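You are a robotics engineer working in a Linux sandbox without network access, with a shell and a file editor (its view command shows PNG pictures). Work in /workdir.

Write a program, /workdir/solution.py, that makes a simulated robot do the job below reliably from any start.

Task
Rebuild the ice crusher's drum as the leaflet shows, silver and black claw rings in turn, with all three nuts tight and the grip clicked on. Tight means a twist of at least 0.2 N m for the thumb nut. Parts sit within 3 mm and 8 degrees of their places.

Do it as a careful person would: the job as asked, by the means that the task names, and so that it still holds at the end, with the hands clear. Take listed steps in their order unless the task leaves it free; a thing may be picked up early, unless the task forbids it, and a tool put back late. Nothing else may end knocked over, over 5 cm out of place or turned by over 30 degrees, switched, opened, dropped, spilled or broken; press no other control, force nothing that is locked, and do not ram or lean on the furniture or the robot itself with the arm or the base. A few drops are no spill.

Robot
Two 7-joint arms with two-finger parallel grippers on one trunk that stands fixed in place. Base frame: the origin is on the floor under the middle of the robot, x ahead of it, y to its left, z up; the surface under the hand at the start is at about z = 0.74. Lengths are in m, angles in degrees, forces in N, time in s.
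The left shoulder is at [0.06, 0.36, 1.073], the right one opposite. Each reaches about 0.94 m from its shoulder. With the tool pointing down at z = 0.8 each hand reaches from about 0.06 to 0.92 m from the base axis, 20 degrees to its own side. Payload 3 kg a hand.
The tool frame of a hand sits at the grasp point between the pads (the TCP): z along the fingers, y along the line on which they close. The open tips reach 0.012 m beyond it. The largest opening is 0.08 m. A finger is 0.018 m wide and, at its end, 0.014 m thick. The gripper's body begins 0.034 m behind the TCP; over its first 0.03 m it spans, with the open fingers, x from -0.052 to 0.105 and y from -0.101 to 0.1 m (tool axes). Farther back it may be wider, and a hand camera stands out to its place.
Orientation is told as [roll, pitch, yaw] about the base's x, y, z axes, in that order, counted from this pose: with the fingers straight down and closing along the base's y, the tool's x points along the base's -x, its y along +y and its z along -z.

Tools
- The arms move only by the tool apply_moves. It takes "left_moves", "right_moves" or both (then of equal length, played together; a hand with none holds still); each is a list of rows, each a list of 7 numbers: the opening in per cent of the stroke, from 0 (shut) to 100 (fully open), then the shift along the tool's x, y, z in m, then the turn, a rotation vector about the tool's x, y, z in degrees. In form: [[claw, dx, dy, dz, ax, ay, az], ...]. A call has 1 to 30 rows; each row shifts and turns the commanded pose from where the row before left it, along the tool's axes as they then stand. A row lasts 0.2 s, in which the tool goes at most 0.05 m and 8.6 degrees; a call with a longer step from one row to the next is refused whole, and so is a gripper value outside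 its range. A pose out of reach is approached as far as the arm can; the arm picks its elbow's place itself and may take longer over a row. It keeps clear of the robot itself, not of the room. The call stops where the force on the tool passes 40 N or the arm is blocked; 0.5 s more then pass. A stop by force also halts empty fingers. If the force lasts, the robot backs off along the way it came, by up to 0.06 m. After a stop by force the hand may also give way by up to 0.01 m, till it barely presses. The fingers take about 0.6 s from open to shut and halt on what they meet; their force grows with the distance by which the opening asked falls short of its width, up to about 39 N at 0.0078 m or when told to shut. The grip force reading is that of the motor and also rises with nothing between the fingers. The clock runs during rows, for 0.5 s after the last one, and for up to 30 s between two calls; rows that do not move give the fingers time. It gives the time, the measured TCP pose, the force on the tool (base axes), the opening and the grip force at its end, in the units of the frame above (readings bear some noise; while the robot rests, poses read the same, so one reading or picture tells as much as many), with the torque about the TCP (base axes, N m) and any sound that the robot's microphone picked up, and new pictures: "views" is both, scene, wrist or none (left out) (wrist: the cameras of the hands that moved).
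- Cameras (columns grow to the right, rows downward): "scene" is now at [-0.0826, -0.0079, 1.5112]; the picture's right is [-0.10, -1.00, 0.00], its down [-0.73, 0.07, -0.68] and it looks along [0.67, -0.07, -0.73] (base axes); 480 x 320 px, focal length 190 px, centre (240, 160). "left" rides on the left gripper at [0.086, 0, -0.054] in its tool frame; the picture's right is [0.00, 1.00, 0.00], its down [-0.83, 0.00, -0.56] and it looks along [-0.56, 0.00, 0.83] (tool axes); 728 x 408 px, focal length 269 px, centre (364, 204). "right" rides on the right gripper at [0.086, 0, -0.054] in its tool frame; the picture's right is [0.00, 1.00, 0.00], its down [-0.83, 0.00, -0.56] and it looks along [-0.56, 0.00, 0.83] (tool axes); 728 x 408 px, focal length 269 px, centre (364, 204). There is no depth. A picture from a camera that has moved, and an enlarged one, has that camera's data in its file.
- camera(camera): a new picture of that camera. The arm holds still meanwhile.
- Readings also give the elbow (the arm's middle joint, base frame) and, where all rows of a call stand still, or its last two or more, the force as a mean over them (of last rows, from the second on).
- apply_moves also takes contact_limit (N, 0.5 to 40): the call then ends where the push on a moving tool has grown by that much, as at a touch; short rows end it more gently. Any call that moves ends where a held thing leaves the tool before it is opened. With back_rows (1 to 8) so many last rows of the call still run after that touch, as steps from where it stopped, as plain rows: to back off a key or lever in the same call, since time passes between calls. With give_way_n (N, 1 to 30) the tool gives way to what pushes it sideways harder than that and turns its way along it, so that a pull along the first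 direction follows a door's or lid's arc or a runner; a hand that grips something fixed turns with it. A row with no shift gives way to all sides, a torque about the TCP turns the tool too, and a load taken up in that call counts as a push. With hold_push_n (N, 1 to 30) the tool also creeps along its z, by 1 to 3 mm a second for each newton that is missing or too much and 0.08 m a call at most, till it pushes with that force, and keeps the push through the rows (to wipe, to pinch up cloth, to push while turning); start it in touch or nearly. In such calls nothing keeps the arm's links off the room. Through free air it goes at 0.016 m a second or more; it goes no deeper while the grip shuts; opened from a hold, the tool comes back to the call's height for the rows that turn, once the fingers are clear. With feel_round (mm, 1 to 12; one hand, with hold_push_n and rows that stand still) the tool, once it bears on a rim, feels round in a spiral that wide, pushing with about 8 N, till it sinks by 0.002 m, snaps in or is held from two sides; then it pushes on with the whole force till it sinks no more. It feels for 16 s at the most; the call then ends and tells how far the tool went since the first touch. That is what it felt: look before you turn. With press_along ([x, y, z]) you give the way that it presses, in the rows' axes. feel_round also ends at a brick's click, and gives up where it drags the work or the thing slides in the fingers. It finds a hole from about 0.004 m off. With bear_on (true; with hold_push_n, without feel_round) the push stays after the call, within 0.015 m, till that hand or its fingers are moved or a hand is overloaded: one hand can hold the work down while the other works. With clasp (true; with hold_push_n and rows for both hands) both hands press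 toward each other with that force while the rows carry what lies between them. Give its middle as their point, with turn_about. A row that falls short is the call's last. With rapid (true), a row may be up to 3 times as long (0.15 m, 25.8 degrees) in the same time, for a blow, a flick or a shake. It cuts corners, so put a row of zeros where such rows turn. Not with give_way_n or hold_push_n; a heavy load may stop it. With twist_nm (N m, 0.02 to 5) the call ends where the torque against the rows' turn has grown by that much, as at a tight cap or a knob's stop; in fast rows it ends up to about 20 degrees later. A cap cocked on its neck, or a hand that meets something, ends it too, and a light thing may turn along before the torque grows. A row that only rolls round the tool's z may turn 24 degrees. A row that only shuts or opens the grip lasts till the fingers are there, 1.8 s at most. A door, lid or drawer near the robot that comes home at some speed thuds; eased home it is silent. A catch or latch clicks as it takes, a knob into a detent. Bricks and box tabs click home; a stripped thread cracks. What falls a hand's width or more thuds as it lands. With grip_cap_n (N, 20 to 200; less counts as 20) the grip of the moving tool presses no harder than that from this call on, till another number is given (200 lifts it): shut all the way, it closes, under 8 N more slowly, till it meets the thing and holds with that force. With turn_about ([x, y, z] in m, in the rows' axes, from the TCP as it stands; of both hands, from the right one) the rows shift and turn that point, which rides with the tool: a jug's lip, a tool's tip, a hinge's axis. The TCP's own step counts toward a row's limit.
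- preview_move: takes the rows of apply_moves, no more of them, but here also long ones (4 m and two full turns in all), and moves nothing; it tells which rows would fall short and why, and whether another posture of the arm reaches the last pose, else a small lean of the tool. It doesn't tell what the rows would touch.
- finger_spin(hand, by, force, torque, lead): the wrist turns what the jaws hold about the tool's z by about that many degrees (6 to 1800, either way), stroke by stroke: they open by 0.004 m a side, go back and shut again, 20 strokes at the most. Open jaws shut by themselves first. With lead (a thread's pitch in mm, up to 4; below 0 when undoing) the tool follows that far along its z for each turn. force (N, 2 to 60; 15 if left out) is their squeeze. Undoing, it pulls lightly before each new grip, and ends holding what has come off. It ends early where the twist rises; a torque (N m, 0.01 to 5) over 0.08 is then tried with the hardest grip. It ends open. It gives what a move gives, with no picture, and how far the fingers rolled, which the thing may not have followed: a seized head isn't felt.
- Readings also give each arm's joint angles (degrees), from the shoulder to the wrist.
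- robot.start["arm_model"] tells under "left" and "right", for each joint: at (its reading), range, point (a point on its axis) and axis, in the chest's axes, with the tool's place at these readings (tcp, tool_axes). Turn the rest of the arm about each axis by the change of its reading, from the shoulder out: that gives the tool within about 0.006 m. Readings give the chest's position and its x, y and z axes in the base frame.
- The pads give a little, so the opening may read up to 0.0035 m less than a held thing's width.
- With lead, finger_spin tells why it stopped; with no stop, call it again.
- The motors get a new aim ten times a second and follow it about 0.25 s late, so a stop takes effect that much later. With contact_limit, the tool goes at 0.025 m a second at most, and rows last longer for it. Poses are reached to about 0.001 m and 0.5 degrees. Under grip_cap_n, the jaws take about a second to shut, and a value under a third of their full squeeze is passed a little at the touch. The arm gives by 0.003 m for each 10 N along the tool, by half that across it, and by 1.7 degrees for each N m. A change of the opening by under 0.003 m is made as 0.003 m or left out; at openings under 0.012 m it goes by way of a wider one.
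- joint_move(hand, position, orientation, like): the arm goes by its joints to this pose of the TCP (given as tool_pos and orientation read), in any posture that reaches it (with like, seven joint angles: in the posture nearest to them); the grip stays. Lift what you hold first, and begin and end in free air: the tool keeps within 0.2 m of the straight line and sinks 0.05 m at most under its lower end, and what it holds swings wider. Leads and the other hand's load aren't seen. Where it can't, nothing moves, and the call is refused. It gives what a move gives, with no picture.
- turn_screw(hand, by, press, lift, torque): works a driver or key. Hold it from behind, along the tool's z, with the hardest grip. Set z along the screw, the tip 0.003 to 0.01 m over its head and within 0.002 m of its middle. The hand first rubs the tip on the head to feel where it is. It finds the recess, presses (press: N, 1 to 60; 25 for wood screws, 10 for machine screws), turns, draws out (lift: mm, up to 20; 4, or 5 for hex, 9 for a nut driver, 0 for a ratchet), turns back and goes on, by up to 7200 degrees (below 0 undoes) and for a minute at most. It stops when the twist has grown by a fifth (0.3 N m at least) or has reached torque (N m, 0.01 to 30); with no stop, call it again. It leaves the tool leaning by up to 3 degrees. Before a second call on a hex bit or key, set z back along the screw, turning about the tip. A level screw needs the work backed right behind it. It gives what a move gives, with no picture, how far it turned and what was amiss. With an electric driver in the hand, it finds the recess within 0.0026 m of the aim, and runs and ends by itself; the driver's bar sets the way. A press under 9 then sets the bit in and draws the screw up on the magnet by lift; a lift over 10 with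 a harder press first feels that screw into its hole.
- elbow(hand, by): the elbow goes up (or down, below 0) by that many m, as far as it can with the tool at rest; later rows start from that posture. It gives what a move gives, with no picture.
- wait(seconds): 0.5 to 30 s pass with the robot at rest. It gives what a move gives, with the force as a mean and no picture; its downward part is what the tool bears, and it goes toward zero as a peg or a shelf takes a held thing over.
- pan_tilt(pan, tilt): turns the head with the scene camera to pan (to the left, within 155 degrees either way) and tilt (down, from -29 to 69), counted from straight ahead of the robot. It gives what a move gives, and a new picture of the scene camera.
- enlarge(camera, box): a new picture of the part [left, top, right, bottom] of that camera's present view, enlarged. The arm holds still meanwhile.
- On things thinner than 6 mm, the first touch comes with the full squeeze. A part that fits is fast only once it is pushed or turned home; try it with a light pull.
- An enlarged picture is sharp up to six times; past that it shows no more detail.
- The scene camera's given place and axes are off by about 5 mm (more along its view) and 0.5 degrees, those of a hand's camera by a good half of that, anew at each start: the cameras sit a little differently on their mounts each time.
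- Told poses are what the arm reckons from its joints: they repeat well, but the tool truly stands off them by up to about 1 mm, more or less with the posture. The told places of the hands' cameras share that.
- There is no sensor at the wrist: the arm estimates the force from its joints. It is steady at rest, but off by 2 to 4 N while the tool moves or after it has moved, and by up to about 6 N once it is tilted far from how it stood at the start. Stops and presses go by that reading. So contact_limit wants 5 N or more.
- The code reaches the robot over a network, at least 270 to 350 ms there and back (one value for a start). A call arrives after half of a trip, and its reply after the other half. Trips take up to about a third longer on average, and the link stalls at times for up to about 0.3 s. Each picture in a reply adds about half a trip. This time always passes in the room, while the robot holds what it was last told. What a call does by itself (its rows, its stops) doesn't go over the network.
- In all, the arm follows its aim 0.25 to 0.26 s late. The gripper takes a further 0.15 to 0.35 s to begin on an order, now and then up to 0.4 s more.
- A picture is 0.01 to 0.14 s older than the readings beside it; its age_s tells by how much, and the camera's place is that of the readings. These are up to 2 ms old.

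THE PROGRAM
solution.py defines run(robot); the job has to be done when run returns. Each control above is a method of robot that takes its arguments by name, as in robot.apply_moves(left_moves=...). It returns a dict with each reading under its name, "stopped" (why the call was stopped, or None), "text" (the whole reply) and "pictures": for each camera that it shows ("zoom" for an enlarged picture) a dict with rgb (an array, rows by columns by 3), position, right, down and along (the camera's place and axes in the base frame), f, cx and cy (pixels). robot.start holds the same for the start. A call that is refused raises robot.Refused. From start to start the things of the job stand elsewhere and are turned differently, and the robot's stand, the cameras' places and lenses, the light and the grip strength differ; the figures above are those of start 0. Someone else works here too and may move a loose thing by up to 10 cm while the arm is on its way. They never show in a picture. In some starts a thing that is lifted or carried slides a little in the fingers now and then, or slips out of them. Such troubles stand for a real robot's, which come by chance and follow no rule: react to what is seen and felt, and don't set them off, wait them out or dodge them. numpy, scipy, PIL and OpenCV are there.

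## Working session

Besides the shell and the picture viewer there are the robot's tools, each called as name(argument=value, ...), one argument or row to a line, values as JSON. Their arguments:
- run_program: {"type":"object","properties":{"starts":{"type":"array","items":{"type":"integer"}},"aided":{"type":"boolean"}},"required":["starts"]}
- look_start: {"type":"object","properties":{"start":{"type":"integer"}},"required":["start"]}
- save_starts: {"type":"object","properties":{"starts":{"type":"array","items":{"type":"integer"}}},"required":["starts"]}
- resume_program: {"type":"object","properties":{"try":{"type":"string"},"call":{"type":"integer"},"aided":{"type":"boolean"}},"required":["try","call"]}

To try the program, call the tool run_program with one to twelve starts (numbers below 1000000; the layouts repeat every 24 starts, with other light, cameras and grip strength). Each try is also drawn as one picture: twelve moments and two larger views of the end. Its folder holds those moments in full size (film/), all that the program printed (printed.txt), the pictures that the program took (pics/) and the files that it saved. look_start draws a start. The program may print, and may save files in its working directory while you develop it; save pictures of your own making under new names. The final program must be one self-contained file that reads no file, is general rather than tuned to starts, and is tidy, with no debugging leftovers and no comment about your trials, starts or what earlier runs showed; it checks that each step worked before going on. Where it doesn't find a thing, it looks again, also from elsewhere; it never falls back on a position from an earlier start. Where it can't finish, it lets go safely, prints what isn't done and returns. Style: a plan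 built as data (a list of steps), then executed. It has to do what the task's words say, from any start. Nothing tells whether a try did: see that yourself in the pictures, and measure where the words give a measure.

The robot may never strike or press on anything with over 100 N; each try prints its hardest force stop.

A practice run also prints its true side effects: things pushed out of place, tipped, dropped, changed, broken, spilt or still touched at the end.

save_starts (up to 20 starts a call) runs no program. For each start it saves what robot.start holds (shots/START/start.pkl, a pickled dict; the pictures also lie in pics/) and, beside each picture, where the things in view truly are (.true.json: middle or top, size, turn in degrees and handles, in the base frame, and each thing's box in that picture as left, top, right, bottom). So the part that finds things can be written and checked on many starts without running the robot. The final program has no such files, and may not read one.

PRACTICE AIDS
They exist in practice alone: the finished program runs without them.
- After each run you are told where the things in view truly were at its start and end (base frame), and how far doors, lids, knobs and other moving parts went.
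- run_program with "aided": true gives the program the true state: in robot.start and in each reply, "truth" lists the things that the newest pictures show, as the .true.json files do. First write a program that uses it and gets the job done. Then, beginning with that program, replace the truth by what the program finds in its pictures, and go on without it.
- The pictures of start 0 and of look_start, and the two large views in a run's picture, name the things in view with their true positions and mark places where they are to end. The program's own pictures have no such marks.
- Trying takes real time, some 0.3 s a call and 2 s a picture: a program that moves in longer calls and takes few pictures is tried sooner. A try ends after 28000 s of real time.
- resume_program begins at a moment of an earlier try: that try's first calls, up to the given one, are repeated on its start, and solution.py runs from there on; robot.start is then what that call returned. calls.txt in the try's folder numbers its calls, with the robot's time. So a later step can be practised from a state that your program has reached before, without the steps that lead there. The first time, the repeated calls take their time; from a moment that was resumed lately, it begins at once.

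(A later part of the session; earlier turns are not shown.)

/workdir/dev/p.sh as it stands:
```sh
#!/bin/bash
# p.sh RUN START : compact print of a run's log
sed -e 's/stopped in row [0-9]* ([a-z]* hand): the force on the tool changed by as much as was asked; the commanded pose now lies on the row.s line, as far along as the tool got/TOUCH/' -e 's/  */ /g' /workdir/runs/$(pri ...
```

```bash
cd /workdir && for s in 0 2 5 7; do dev/p.sh 23 $s 130 | head -20; done; for s in 9 10 11; do dev/p.sh 24 $s 130 | head -20; done | grep -v joints | cut -c1-120 | head -60
```

```text
mount left [ 0.76 -0.51 2.76 0.07 0.03 -0.23] 0.70
mount right [ 3.77 0.94 4.69 -0.09 -0.11 -0.14] 0.85
survey 55s [707.56 -36.3 766.12 -0.13 -0.15 -89.99] nut:44 comb:36 comb:35 nut:29 comb:27 ringS:26 comb:20 top :19 nut:19 bush:16 
left 135 0.68 [707.37 -36.94 765.86 -0.05 -0.02 -89.59] [707.49 -36.89 903.36] [ 24. 50.1 14.8 60.3 -12.2 71. 95.1]
left 90 0.80 [708.02 -36.35 765.65 0.31 -0.05 -89.68] [707.27 -36.24 903.15] [ 20.4 50.9 20.9 60.5 -17.1 71.3 51.9]
left 45 0.75 [708.08 -36.12 765.52 0.27 -0.13 -89.9 ] [707.43 -35.82 903.02] [ 20.4 50.8 21. 60.6 -17.1 71.2 7. ]
left 0 0.75 [708.06 -35.82 766.14 0.13 -0.02 -89.55] [707.76 -35.77 903.64] [ 22.6 50.6 17.3 59.9 -14. 71.5 -39.3]
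left -45 0.71 [708.74 -36.12 764.85 0.27 0.18 -90.02] [708.08 -36.56 902.34] [ 18.9 51.7 23.8 59.9 -19.7 72. -82.1]
left -90 0.68 [708.38 -36.92 765.45 0.06 -0.15 -89.58] [708.24 -36.56 902.95] [ 20.9 51.1 20.4 59.8 -16.8 71.8 -128.2]
left -135 0.65 [708.2 -37.06 765.54 0.07 -0.22 -89.61] [708.04 -36.53 903.04] [ 25.6 49.7 12. 60.5 -9.5 70.5 -176.1]
right 135 0.83 [708.03 -35.53 766.12 0.09 0.16 -90.04] [707.82 -35.92 903.62] [20.2 36.1 6.4 83.3 -4.2 60.8 92.2]
right 90 0.70 [707.88 -35.82 765.53 -0.01 0.14 -90.1 ] [707.91 -36.17 903.03] [14.9 36.7 13.4 83. -9.2 61.3 49.9]
right 45 0.70 [707.44 -36.46 765.79 -0.06 -0. -89.97] [707.57 -36.46 903.29] [ 9.6 37.7 20.4 82.9 -14.2 61.9 7.4]
right 0 0.75 [707.3 -36.86 765.71 -0.12 -0.05 -90. ] [707.6 -36.75 903.21] [ 10.5 37.5 19.1 82.8 -13.1 62. -38. ]
right -45 0.74 [708.09 -37.38 765.56 0.05 -0.18 -90.05] [707.98 -36.95 903.06] [ 13.1 37.1 15.8 82.7 -10.9 61.8 -84. ]
right -90 0.64 [708.39 -37.16 765.67 0.07 -0.14 -90.04] [708.21 -36.82 903.17] [ 7.1 38.2 23.7 83. -16.3 62. -126.3]
right -135 0.68 [708.75 -36.8 766.03 0.16 0.05 -90.01] [708.35 -36.91 903.53] [ 9.4 37.8 20.6 82.7 -14. 62.1 -172.4]
mount left [-2.45 1.65 5.79 0.06 0.02 -0.25] 0.84
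mount right [-1.46 1.4 3.15 -0.01 0.07 -0.08] 0.78
survey 55s [708.61 64.56 764.47 0.12 0.04 -90.15] nut:35 comb:35 bush:34 ringS:31 ring:30 comb:29 ringS:29 ring:29 ringS:28 top :2
left 135 0.73 [708.08 63.85 764.61 0.03 -0.11 -89.83] [708.01 64.11 902.11] [ 14.5 37.9 15.1 81.6 -10.3 61.7 95.4]
left 90 0.71 [708.08 64.2 764.76 0.11 -0.08 -89.91] [707.81 64.39 902.26] [ 8.1 39.5 23.7 81. -16.5 62.9 53.5]
left 45 0.81 [708.81 64.42 764.57 0.29 -0.03 -90.07] [708.12 64.49 902.06] [ 9.6 39.2 21.8 80.9 -15.2 62.8 8.1]
left 0 0.83 [708.43 64.57 764.88 0.2 0.08 -89.96] [707.94 64.38 902.38] [ 11.4 38.7 19.4 81.2 -13.7 62.5 -37.7]
left -45 0.78 [709. 64.45 764.08 0.51 0.25 -89.99] [707.78 63.84 901.57] [ 13.2 38.2 16.8 81.6 -11.7 61.7 -83.6]
left -90 0.73 [708.82 64.07 764.07 0.37 -0.08 -89.9 ] [707.94 64.25 901.57] [ 7.5 39.6 24.5 81.3 -17.3 62.8 -125.9]
left -135 0.70 [708.4 63.81 764.01 0.28 -0.24 -89.94] [707.72 64.38 901.51] [ 10.2 38.9 20.9 81.4 -14.7 62.3 -172.1]
right 135 0.79 [707.12 63.68 766.36 0.15 -0.1 -90.3 ] [706.76 63.91 903.86] [29.8 47.3 3.5 64.3 -3.1 68.5 91.2]
right 90 0.80 [707.59 62.99 765.4 0.33 -0.13 -90.25] [706.8 63.3 902.89] [25.5 47.8 10.4 63.9 -8.2 69. 48.7]
right 45 0.71 [707.04 62.38 766.08 0.12 -0.16 -90.14] [706.75 62.77 903.58] [ 21.4 48.4 17.1 64. -13.8 69.4 5.9]
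right 0 0.73 [707.54 62.61 765.57 0.15 -0. -90.22] [707.18 62.61 903.07] [ 17.5 49.7 23.7 63.6 -19.1 70.3 -36.9]
right -45 0.73 [708.33 62.52 764.79 0.46 -0.24 -90.14] [707.23 63.1 902.28] [ 18.5 49.3 22.1 63.8 -18. 69.8 -82.3]
right -90 0.69 [708.02 63.07 765.19 0.24 -0.07 -90.22] [707.43 63.24 902.69] [ 21.3 48.5 17.3 63.9 -13.6 69.4 -129.4]
right -135 0.70 [708.15 63.13 764.32 0.51 0.1 -90.13] [706.93 62.9 901.81] [ 17. 49.7 24.5 63.9 -19.7 70. -171.5]
mount left [-0.07 -0.36 0.66 -0.09 -0.07 -0.25] 0.65
mount right [-4.2 -2.75 -0.04 -0.23 0.07 -0.02] 0.81
survey 57s [708.32 66.64 766.7 0.16 0.14 -89.79] bush:39 comb:34 top :31 comb:25 comb:25 ringS:24 ringS:22 comb:21 comb:21 cran:21
left 135 0.65 [708.38 64.81 765.45 0.08 -0.51 -90.07] [708.2 66.04 902.94] [ 12.6 38. 17.5 81.7 -12.1 62.1 96.6]
left 90 0.77 [708.95 65.99 764.87 0.25 -0.11 -89.92] [708.34 66.24 902.36] [ 13.5 37.8 16.3 81.7 -11.1 61.9 50.9]
left 45 0.75 [708.76 65.42 765.03 0.27 -0.23 -90.08] [708.1 65.99 902.53] [ 8.3 38.9 23.3 81.6 -16.2 62.6 8.4]
left 0 0.78 [708.29 65.57 765.31 0.15 -0.13 -89.99] [707.94 65.87 902.8 ] [ 9.4 38.7 21.9 81.4 -15.2 62.7 -36.8]
left -45 0.67 [708.4 67.03 766.7 -0.09 0.36 -89.97] [708.62 66.18 904.2 ] [ 11.4 38.2 19.2 81.6 -13.4 62.3 -82.7]
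left -90 0.70 [708.2 65.62 764.6 0.13 -0.03 -89.81] [707.88 65.68 902.1 ] [ 16.4 37.4 12.5 81.5 -8.5 62.2 -130.2]
left -135 0.68 [708.17 65.86 764.19 0.17 -0.13 -89.8 ] [707.76 66.16 901.69] [ 10.3 38.4 20.6 81.6 -14.4 62.4 -172.3]
right 135 0.82 [708.37 67.63 766.34 -0.04 0.09 -89.97] [708.46 67.41 903.84] [27.9 47.8 6.7 63.1 -5.1 69.5 92.1]
right 90 0.83 [708.77 66.76 765.54 0.23 -0.01 -90.05] [708.23 66.78 903.04] [ 23.9 48.4 13.3 62.9 -10.5 69.9 49.3]
right 45 0.75 [708.18 66.08 765.81 -0.02 -0.12 -89.94] [708.22 66.36 903.31] [ 20.2 49.3 19.7 62.7 -15.8 70.6 6.8]
right 0 0.82 [708.54 65.89 765.91 0.01 -0.05 -89.97] [708.53 66.02 903.41] [ 21.5 48.6 17.3 63.2 -13.5 69.8 -39.3]
right -45 0.77 [709.49 65.52 765.53 0.29 -0.2 -90. ] [708.81 66. 903.02] [ 17.5 49.8 24.1 63. -19.2 70.7 -82. ]
right -90 0.74 [709.57 66.18 765.54 0.09 -0.05 -89.96] [709.36 66.3 903.04] [ 20.3 49.1 19.3 62.8 -15.3 70.5 -128.4]
right -135 0.71 [709.93 66.6 765.19 0.3 0.05 -89.91] [709.21 66.48 902.69] [ 22.3 48.6 16.1 63. -13. 70. -174.2]
mount left [-0.15 -1.16 2.15 0.08 0.29 0.01] 0.82
mount right [-0.71 1.45 -3.07 -0.06 0.03 0.04] 0.85
survey 51s [758.71 -84.74 764.77 -0.14 0.01 -89.71] bush:76 nut:41 top :35 ring:32 comb:32 ringS:31 ringS:31 comb:31 nut:27 ring:2
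 ! short l 90s [735. -72.1 962.1 -0.1 -0.1 52.9] goal [ 759.28 -104.76 957.27 0. 0. 56.39] [29.9 68.1 10.1 26.5 -9.5 85.7 87.3] le
the left hand was stopped on its way: it fell short
 ! short l 92s [734.8 -72.8 962. -0.2 -0.1 50. ] goal [ 759.28 -104.76 957.27 0. 0. 11.39] [30.1 66.6 8.6 29.2 -8. 84.3 84.3] left
the left hand was stopped on its way: it fell short
 ! short l 94s [734.6 -73.5 961.5 -0.4 -0.2 44.1] goal [ 759.28 -104.76 957.27 0. 0. -33.61] [32.1 65.4 2.1 31.1 -2.1 83.1 77.3] l
the left hand was stopped on its way: it fell short
 ! short l 97s [734.6 -75.3 960.4 -0.4 -0.2 28.8] goal [ 759.28 -104.76 957.27 0. 0. -78.61] [32. 67.7 2.8 27.1 -2.6 84.7 62.1] le
the left hand was stopped on its way: it fell short
 ! short l 99s [734.1 -76.8 958.9 -0.4 -0.3 9.4] goal [ 759.28 -104.76 957.27 0. 0. -123.61] [32.2 68.9 2.7 25.1 -2.4 85.5 42.7] l
the left hand was stopped on its way: it fell short
 ! short l 102s [733.5 -77.2 958.6 -0.4 -0.4 -10.2] goal [ 759.28 -104.76 957.27 0. 0. -168.61] [32.3 66.2 2. 30. -1.6 83.2 23.1] 
the left hand was stopped on its way: it fell short
 ! short l 104s [733.2 -78.9 957.9 0.1 -0.6 -33.3] goal [ 759.28 -104.76 957.27 0. 0. 146.39] [32.4 67.4 2.7 28. -2.5 84. 0.3] lef
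the left hand was stopped on its way: it fell short
right 135 0.85 [759.19 -84.6 764.92 -0.06 0.17 -89.9 ] [759.32 -85.01 902.42] [18. 42.4 3.1 72.7 -2.4 65.1 91.1]
right 90 0.72 [759.18 -84.9 764.25 -0.07 0.03 -89.95] [759.36 -84.96 901.75] [13. 42.6 10.1 72.8 -7.7 65.2 48.5]
right 45 0.72 [759.14 -85.28 764.17 -0.05 -0.09 -89.9 ] [759.27 -85.06 901.67] [ 8.4 43.5 17. 72.5 -12.9 65.7 6.2]
mount left [ 2.52 -0.76 -0.74 -0.14 0.25 -0.01] 0.84
mount right [ 1.64 3.1 3.98 0.04 0.1 -0.18] 0.80
survey 53s [709.76 -84.63 764.74 0.02 -0.27 -89.88] nut:45 nut:43 nut:43 comb:42 top :38 ring:36 comb:33 comb:33 ring:31
left 135 0.75 [709.03 -84.5 765.18 -0.09 -0.13 -90.03] [709.24 -84.18 902.68] [32.1 64.1 9.7 34.3 -8.9 82.3 92. ]
left 90 0.80 [709.53 -84.21 764.38 0.18 -0.04 -90.04] [709.09 -84.11 901.88] [ 30.1 62.6 14.2 37.6 -12.8 80.6 48.2]
left 45 0.79 [709.06 -83.52 764.84 -0.06 0.09 -90.04] [709.2 -83.74 902.34] [ 28.5 63.2 18.6 37.2 -16.7 81.1 4.3]
left 0 0.59 [709.13 -83.54 764.51 0.06 -0.07 -90.16] [708.98 -83.38 902.01] [ 27.5 64.7 22.6 35.2 -20.5 82.3 -40.2]
left -45 0.79 [710.02 -82.69 763.97 0.45 0.45 -90.23] [708.93 -83.76 901.46] [ 29.2 63.3 17. 36.6 -15.3 81.3 -86.1]
left -90 0.71 [709.79 -83.37 764.65 0.17 0.14 -90.06] [709.39 -83.7 902.15] [ 27.5 63.7 21.7 37. -19.6 81.4 -130.2]
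left -135 0.73 [709.92 -83.96 764.41 0.33 -0.19 -90. ] [709.13 -83.52 901.91] [ 25.9 64.2 26.1 37.1 -23.6 81.7 -174.1]
right 135 0.60 [709.86 -85.25 764.68 0.02 -0.73 -90.21] [709.83 -83.51 902.16] [11.1 33.2 12.7 88.8 -7.8 58.8 94.5]
right 90 0.71 [709.12 -84.1 764.99 -0.05 -0.05 -90.13] [709.23 -83.98 902.49] [ 5.8 34.2 19.5 88.5 -12.3 59.6 51.6]
right 45 0.75 [709.61 -84.41 764.98 0.06 -0.06 -90.12] [709.46 -84.27 902.48] [ 7.2 33.9 17.9 88.5 -11.5 59.5 6.4]
right 0 0.72 [709.81 -84.36 765.1 0.03 -0. -90.07] [709.73 -84.35 902.6 ] [ 12.3 33.1 11.3 88.8 -7.1 58.8 -41. ]
right -45 0.74 [710.22 -84.15 764.76 0.24 -0.02 -90.11] [709.65 -84.09 902.26] [ 6.4 34. 18.8 88.7 -12.3 59.3 -83.2]
right -90 0.73 [710.51 -83.94 764.92 0.14 -0.01 -90.16] [710.17 -83.91 902.42] [ 10.6 33.1 13.4 89. -8.6 58.7 -130. ]
right -135 0.72 [710.16 -83.63 764.49 0.21 0.13 -90.14] [709.66 -83.95 901.99] [ 4.3 34.4 21.4 88.7 -14. 59.4 -172. ]
mount left [ 2.16 1.79 1.63 -0.17 0.11 0.07] 0.81
mount right [-2.45 -0.07 -2.02 -0.02 -0.24 -0.19] 0.85
survey 57s [707.5 64.47 765.7 0.22 0.33 -89.79] comb:45 comb:36 comb:36 bush:35 ringS:32 top :31 ringS:30 ring:29 comb:2
left 135 0.71 [706.89 62.79 764.93 -0.05 0.02 -89.79] [707.02 62.74 902.43] [ 15.4 37.5 14.1 81.8 -10.1 61.7 95.4]
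left 90 0.81 [707.11 63.15 764.66 0.17 0.03 -89.88] [706.7 63.06 902.16] [ 10.2 38.6 21. 81.5 -14.5 62.5 52.6]
left 45 0.81 [707.46 63.41 764.44 0.18 0.03 -89.97] [707.01 63.33 901.94] [ 10.6 38.7 20.5 81.3 -14.4 62.6 7.9]
left 0 0.84 [707.47 63.99 764.95 0.12 0.11 -89.95] [707.19 63.72 902.45] [ 12.4 38.2 18.1 81.6 -12.5 62.2 -38.4]
left -45 0.79 [708.25 63.86 763.99 0.38 0.3 -89.83] [707.34 63.15 901.48] [ 17.6 37.5 11.1 81.3 -7.5 62.1 -86. ]
left -90 0.69 [708.2 63.23 764.15 0.23 0.04 -89.83] [707.66 63.14 901.65] [ 11.7 38.5 19.1 81.3 -13.1 62.5 -128.4]
left -135 0.75 [707.96 62.67 764.14 0.28 -0.2 -89.81] [707.29 63.14 901.64] [ 13.8 37.9 16.1 81.6 -11.2 62. -174.1]
right 135 0.81 [706.9 64.07 765.74 -0.03 0.13 -89.95] [706.96 63.76 903.24] [25.4 47.6 10.5 64.1 -8.3 69.3 93.6]
right 90 0.80 [707.43 63.63 764.77 0.23 0.07 -90. ] [706.88 63.46 902.27] [ 21.4 48. 16.9 64.5 -13.6 69.4 50.7]
right 45 0.71 [706.73 63.3 765.47 -0.03 -0.02 -89.83] [706.79 63.35 902.97] [ 17.5 49.1 23.4 64.5 -18.6 69.8 8. ]
right 0 0.75 [706.72 63.53 765.14 -0.08 0.06 -89.96] [706.92 63.4 902.64] [ 19. 48.8 21.1 64.2 -16.8 69.8 -37.7]
right -45 0.74 [707.32 62.98 765.03 0.15 -0.1 -89.95] [706.95 63.21 902.52] [ 15.9 50.2 26.6 63.4 -21.3 71.1 -80.8]
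right -90 0.73 [707.11 62.94 765.21 0.02 -0.04 -89.92] [707.08 63.02 902.71] [ 15.8 49.9 26.4 64. -21. 70.6 -126.1]
right -135 0.72 [707.68 63.33 763.63 0.46 0.2 -89.9 ] [706.58 62.85 901.13] [ 15.9 49.7 26.3 64.2 -21. 70.4 -170.9]
mount left [-0.38 -2.54 -6.78 0.01 0.28 -0.1 ] 0.69
mount right [ 0.48 0.49 2.92 0.07 -0.14 -0.14] 0.85
survey 52s [706.9 67.14 764.43 -0.12 0.32 -89.9 ] comb:46 comb:36 comb:33 ringS:29 ringS:29 comb:29 top :28 bush:26 nut:
left 135 0.65 [705.51 65.52 765.7 -0.48 0.3 -89.59] [706.66 64.81 903.19] [16.6 37.2 12.2 82.2 -8.6 61.3 94.6]
left 90 0.75 [706.21 66.03 764.93 -0.13 0.19 -89.62] [706.52 65.59 902.43] [ 11.4 38. 19.1 82.2 -13.3 61.7 52. ]
left 45 0.75 [707.08 66.36 765.16 0.12 0.27 -89.77] [706.81 65.73 902.66] [ 12.7 38. 17.4 81.8 -11.9 61.9 6.2]
left 0 0.70 [707.47 66.56 765.48 0.16 0.25 -89.85] [707.09 65.97 902.98] [ 7.5 39.3 24.5 81.6 -17.1 62.7 -35.9]
left -45 0.74 [708.57 65.95 764.96 0.48 0.15 -89.47] [707.42 65.57 902.46] [ 9. 38.9 22.4 81.7 -15.8 62.4 -81.5]
left -90 0.68 [707.94 64.83 765.14 0.19 -0.2 -89.54] [707.49 65.3 902.64] [ 11.6 38.4 18.9 81.5 -13.1 62.3 -128.1]
left -135 0.69 [707.34 63.91 764.72 0.1 -0.52 -89.56] [707.09 65.16 902.21] [ 13.6 38. 16.2 81.6 -11.3 61.9 -174.1]
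right 135 0.86 [706.85 66.42 765.82 -0.08 0.16 -90.03] [707.04 66.03 903.32] [27.5 47.5 7.4 64. -6.1 68.7 92.6]
right 90 0.84 [706.77 65.76 764.68 -0.01 0.01 -90.14] [706.8 65.73 902.18] [ 23.4 48.4 14.1 63.4 -11.3 69.4 49.8]
right 45 0.71 [706.31 65.54 765.07 -0.23 -0.11 -90. ] [706.87 65.81 902.57] [ 19.5 49.2 20.5 63.6 -16.6 69.7 7.3]
right 0 0.74 [706.73 65.3 765.03 -0.15 -0.01 -90.08] [707.09 65.34 902.53] [ 21. 48.8 18. 63.5 -14.5 69.7 -39. ]
right -45 0.71 [707.37 65.02 764.79 0.18 -0.29 -89.99] [706.94 65.7 902.29] [ 17.1 50.1 24.8 63.2 -20.1 70.5 -81.8]
right -90 0.62 [707.39 65.51 764.84 0.06 -0.1 -90.03] [707.25 65.76 902.34] [ 18.7 49.7 22.1 63. -17.8 70.5 -127.4]
right -135 0.67 [707.86 65.75 764.71 0.32 0.16 -90.03] [707.1 65.38 902.21] [ 21.2 48.7 17.6 63.6 -14. 69.5 -174. ]
```

```bash
cd /workdir && cat dev/t27.py; ls dev/lay/0; cat dev/mont.py
```

```text
import cv2,glob,sys
from mont import mont
ims=[]
for s in sys.argv[1:]:
    im=cv2.imread(glob.glob(f'lay/{s}/*map.jpg')[0])[20:640,20:1180].copy(); cv2.putText(im,s,(20,50),0,1.5,(0,0,255),3); ims.append(im)
mont(ims,'m.png',2,scale=0.72)
d002_map.jpg
state_00.pkl
import cv2,numpy as np,sys
def mont(files,out,cols=2,flip=False,scale=1):
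    ims=[cv2.imread(f) if isinstance(f,str) else f for f in files]
    H=max(i.shape[0] for i in ims); W=max(i.shape[1] for i in ims)
    o=[]
    for i in ims:
        if flip: i=i[::-1,::-1]
        c=np.zeros((H,W,3),np.uint8); c[:i.shape[0],:i.shape[1]]=i; o.append(c)
    while len(o)%cols: o.append(np.zeros((H,W,3),np.uint8))
    m=np.vstack([np.hstack(o[i:i+cols]) for i in range(0,len(o),cols)])
    if scale!=1: m=cv2.resize(m,None,fx=scale,fy=scale,interpolation=cv2.INTER_AREA if scale<1 else cv2.INTER_CUBIC)
    cv2.imwrite(out,m)
if __name__=='__main__':
    a=sys.argv[1:]; flip='-f' in a; a=[x for x in a if x!='-f']
    cols=2; scale=1
    for x in list(a):
        if x.startswith('-c'): cols=int(x[2:]); a.remove(x)
        if x.startswith('-s'): scale=float(x[2:]); a.remove(x)
    mont(a,'/workdir/dev/m.png',cols,flip,scale)
```

```bash
cd /workdir/dev && python3 t27.py 1 2 3 4 7 8
```

```text
(no output)
```

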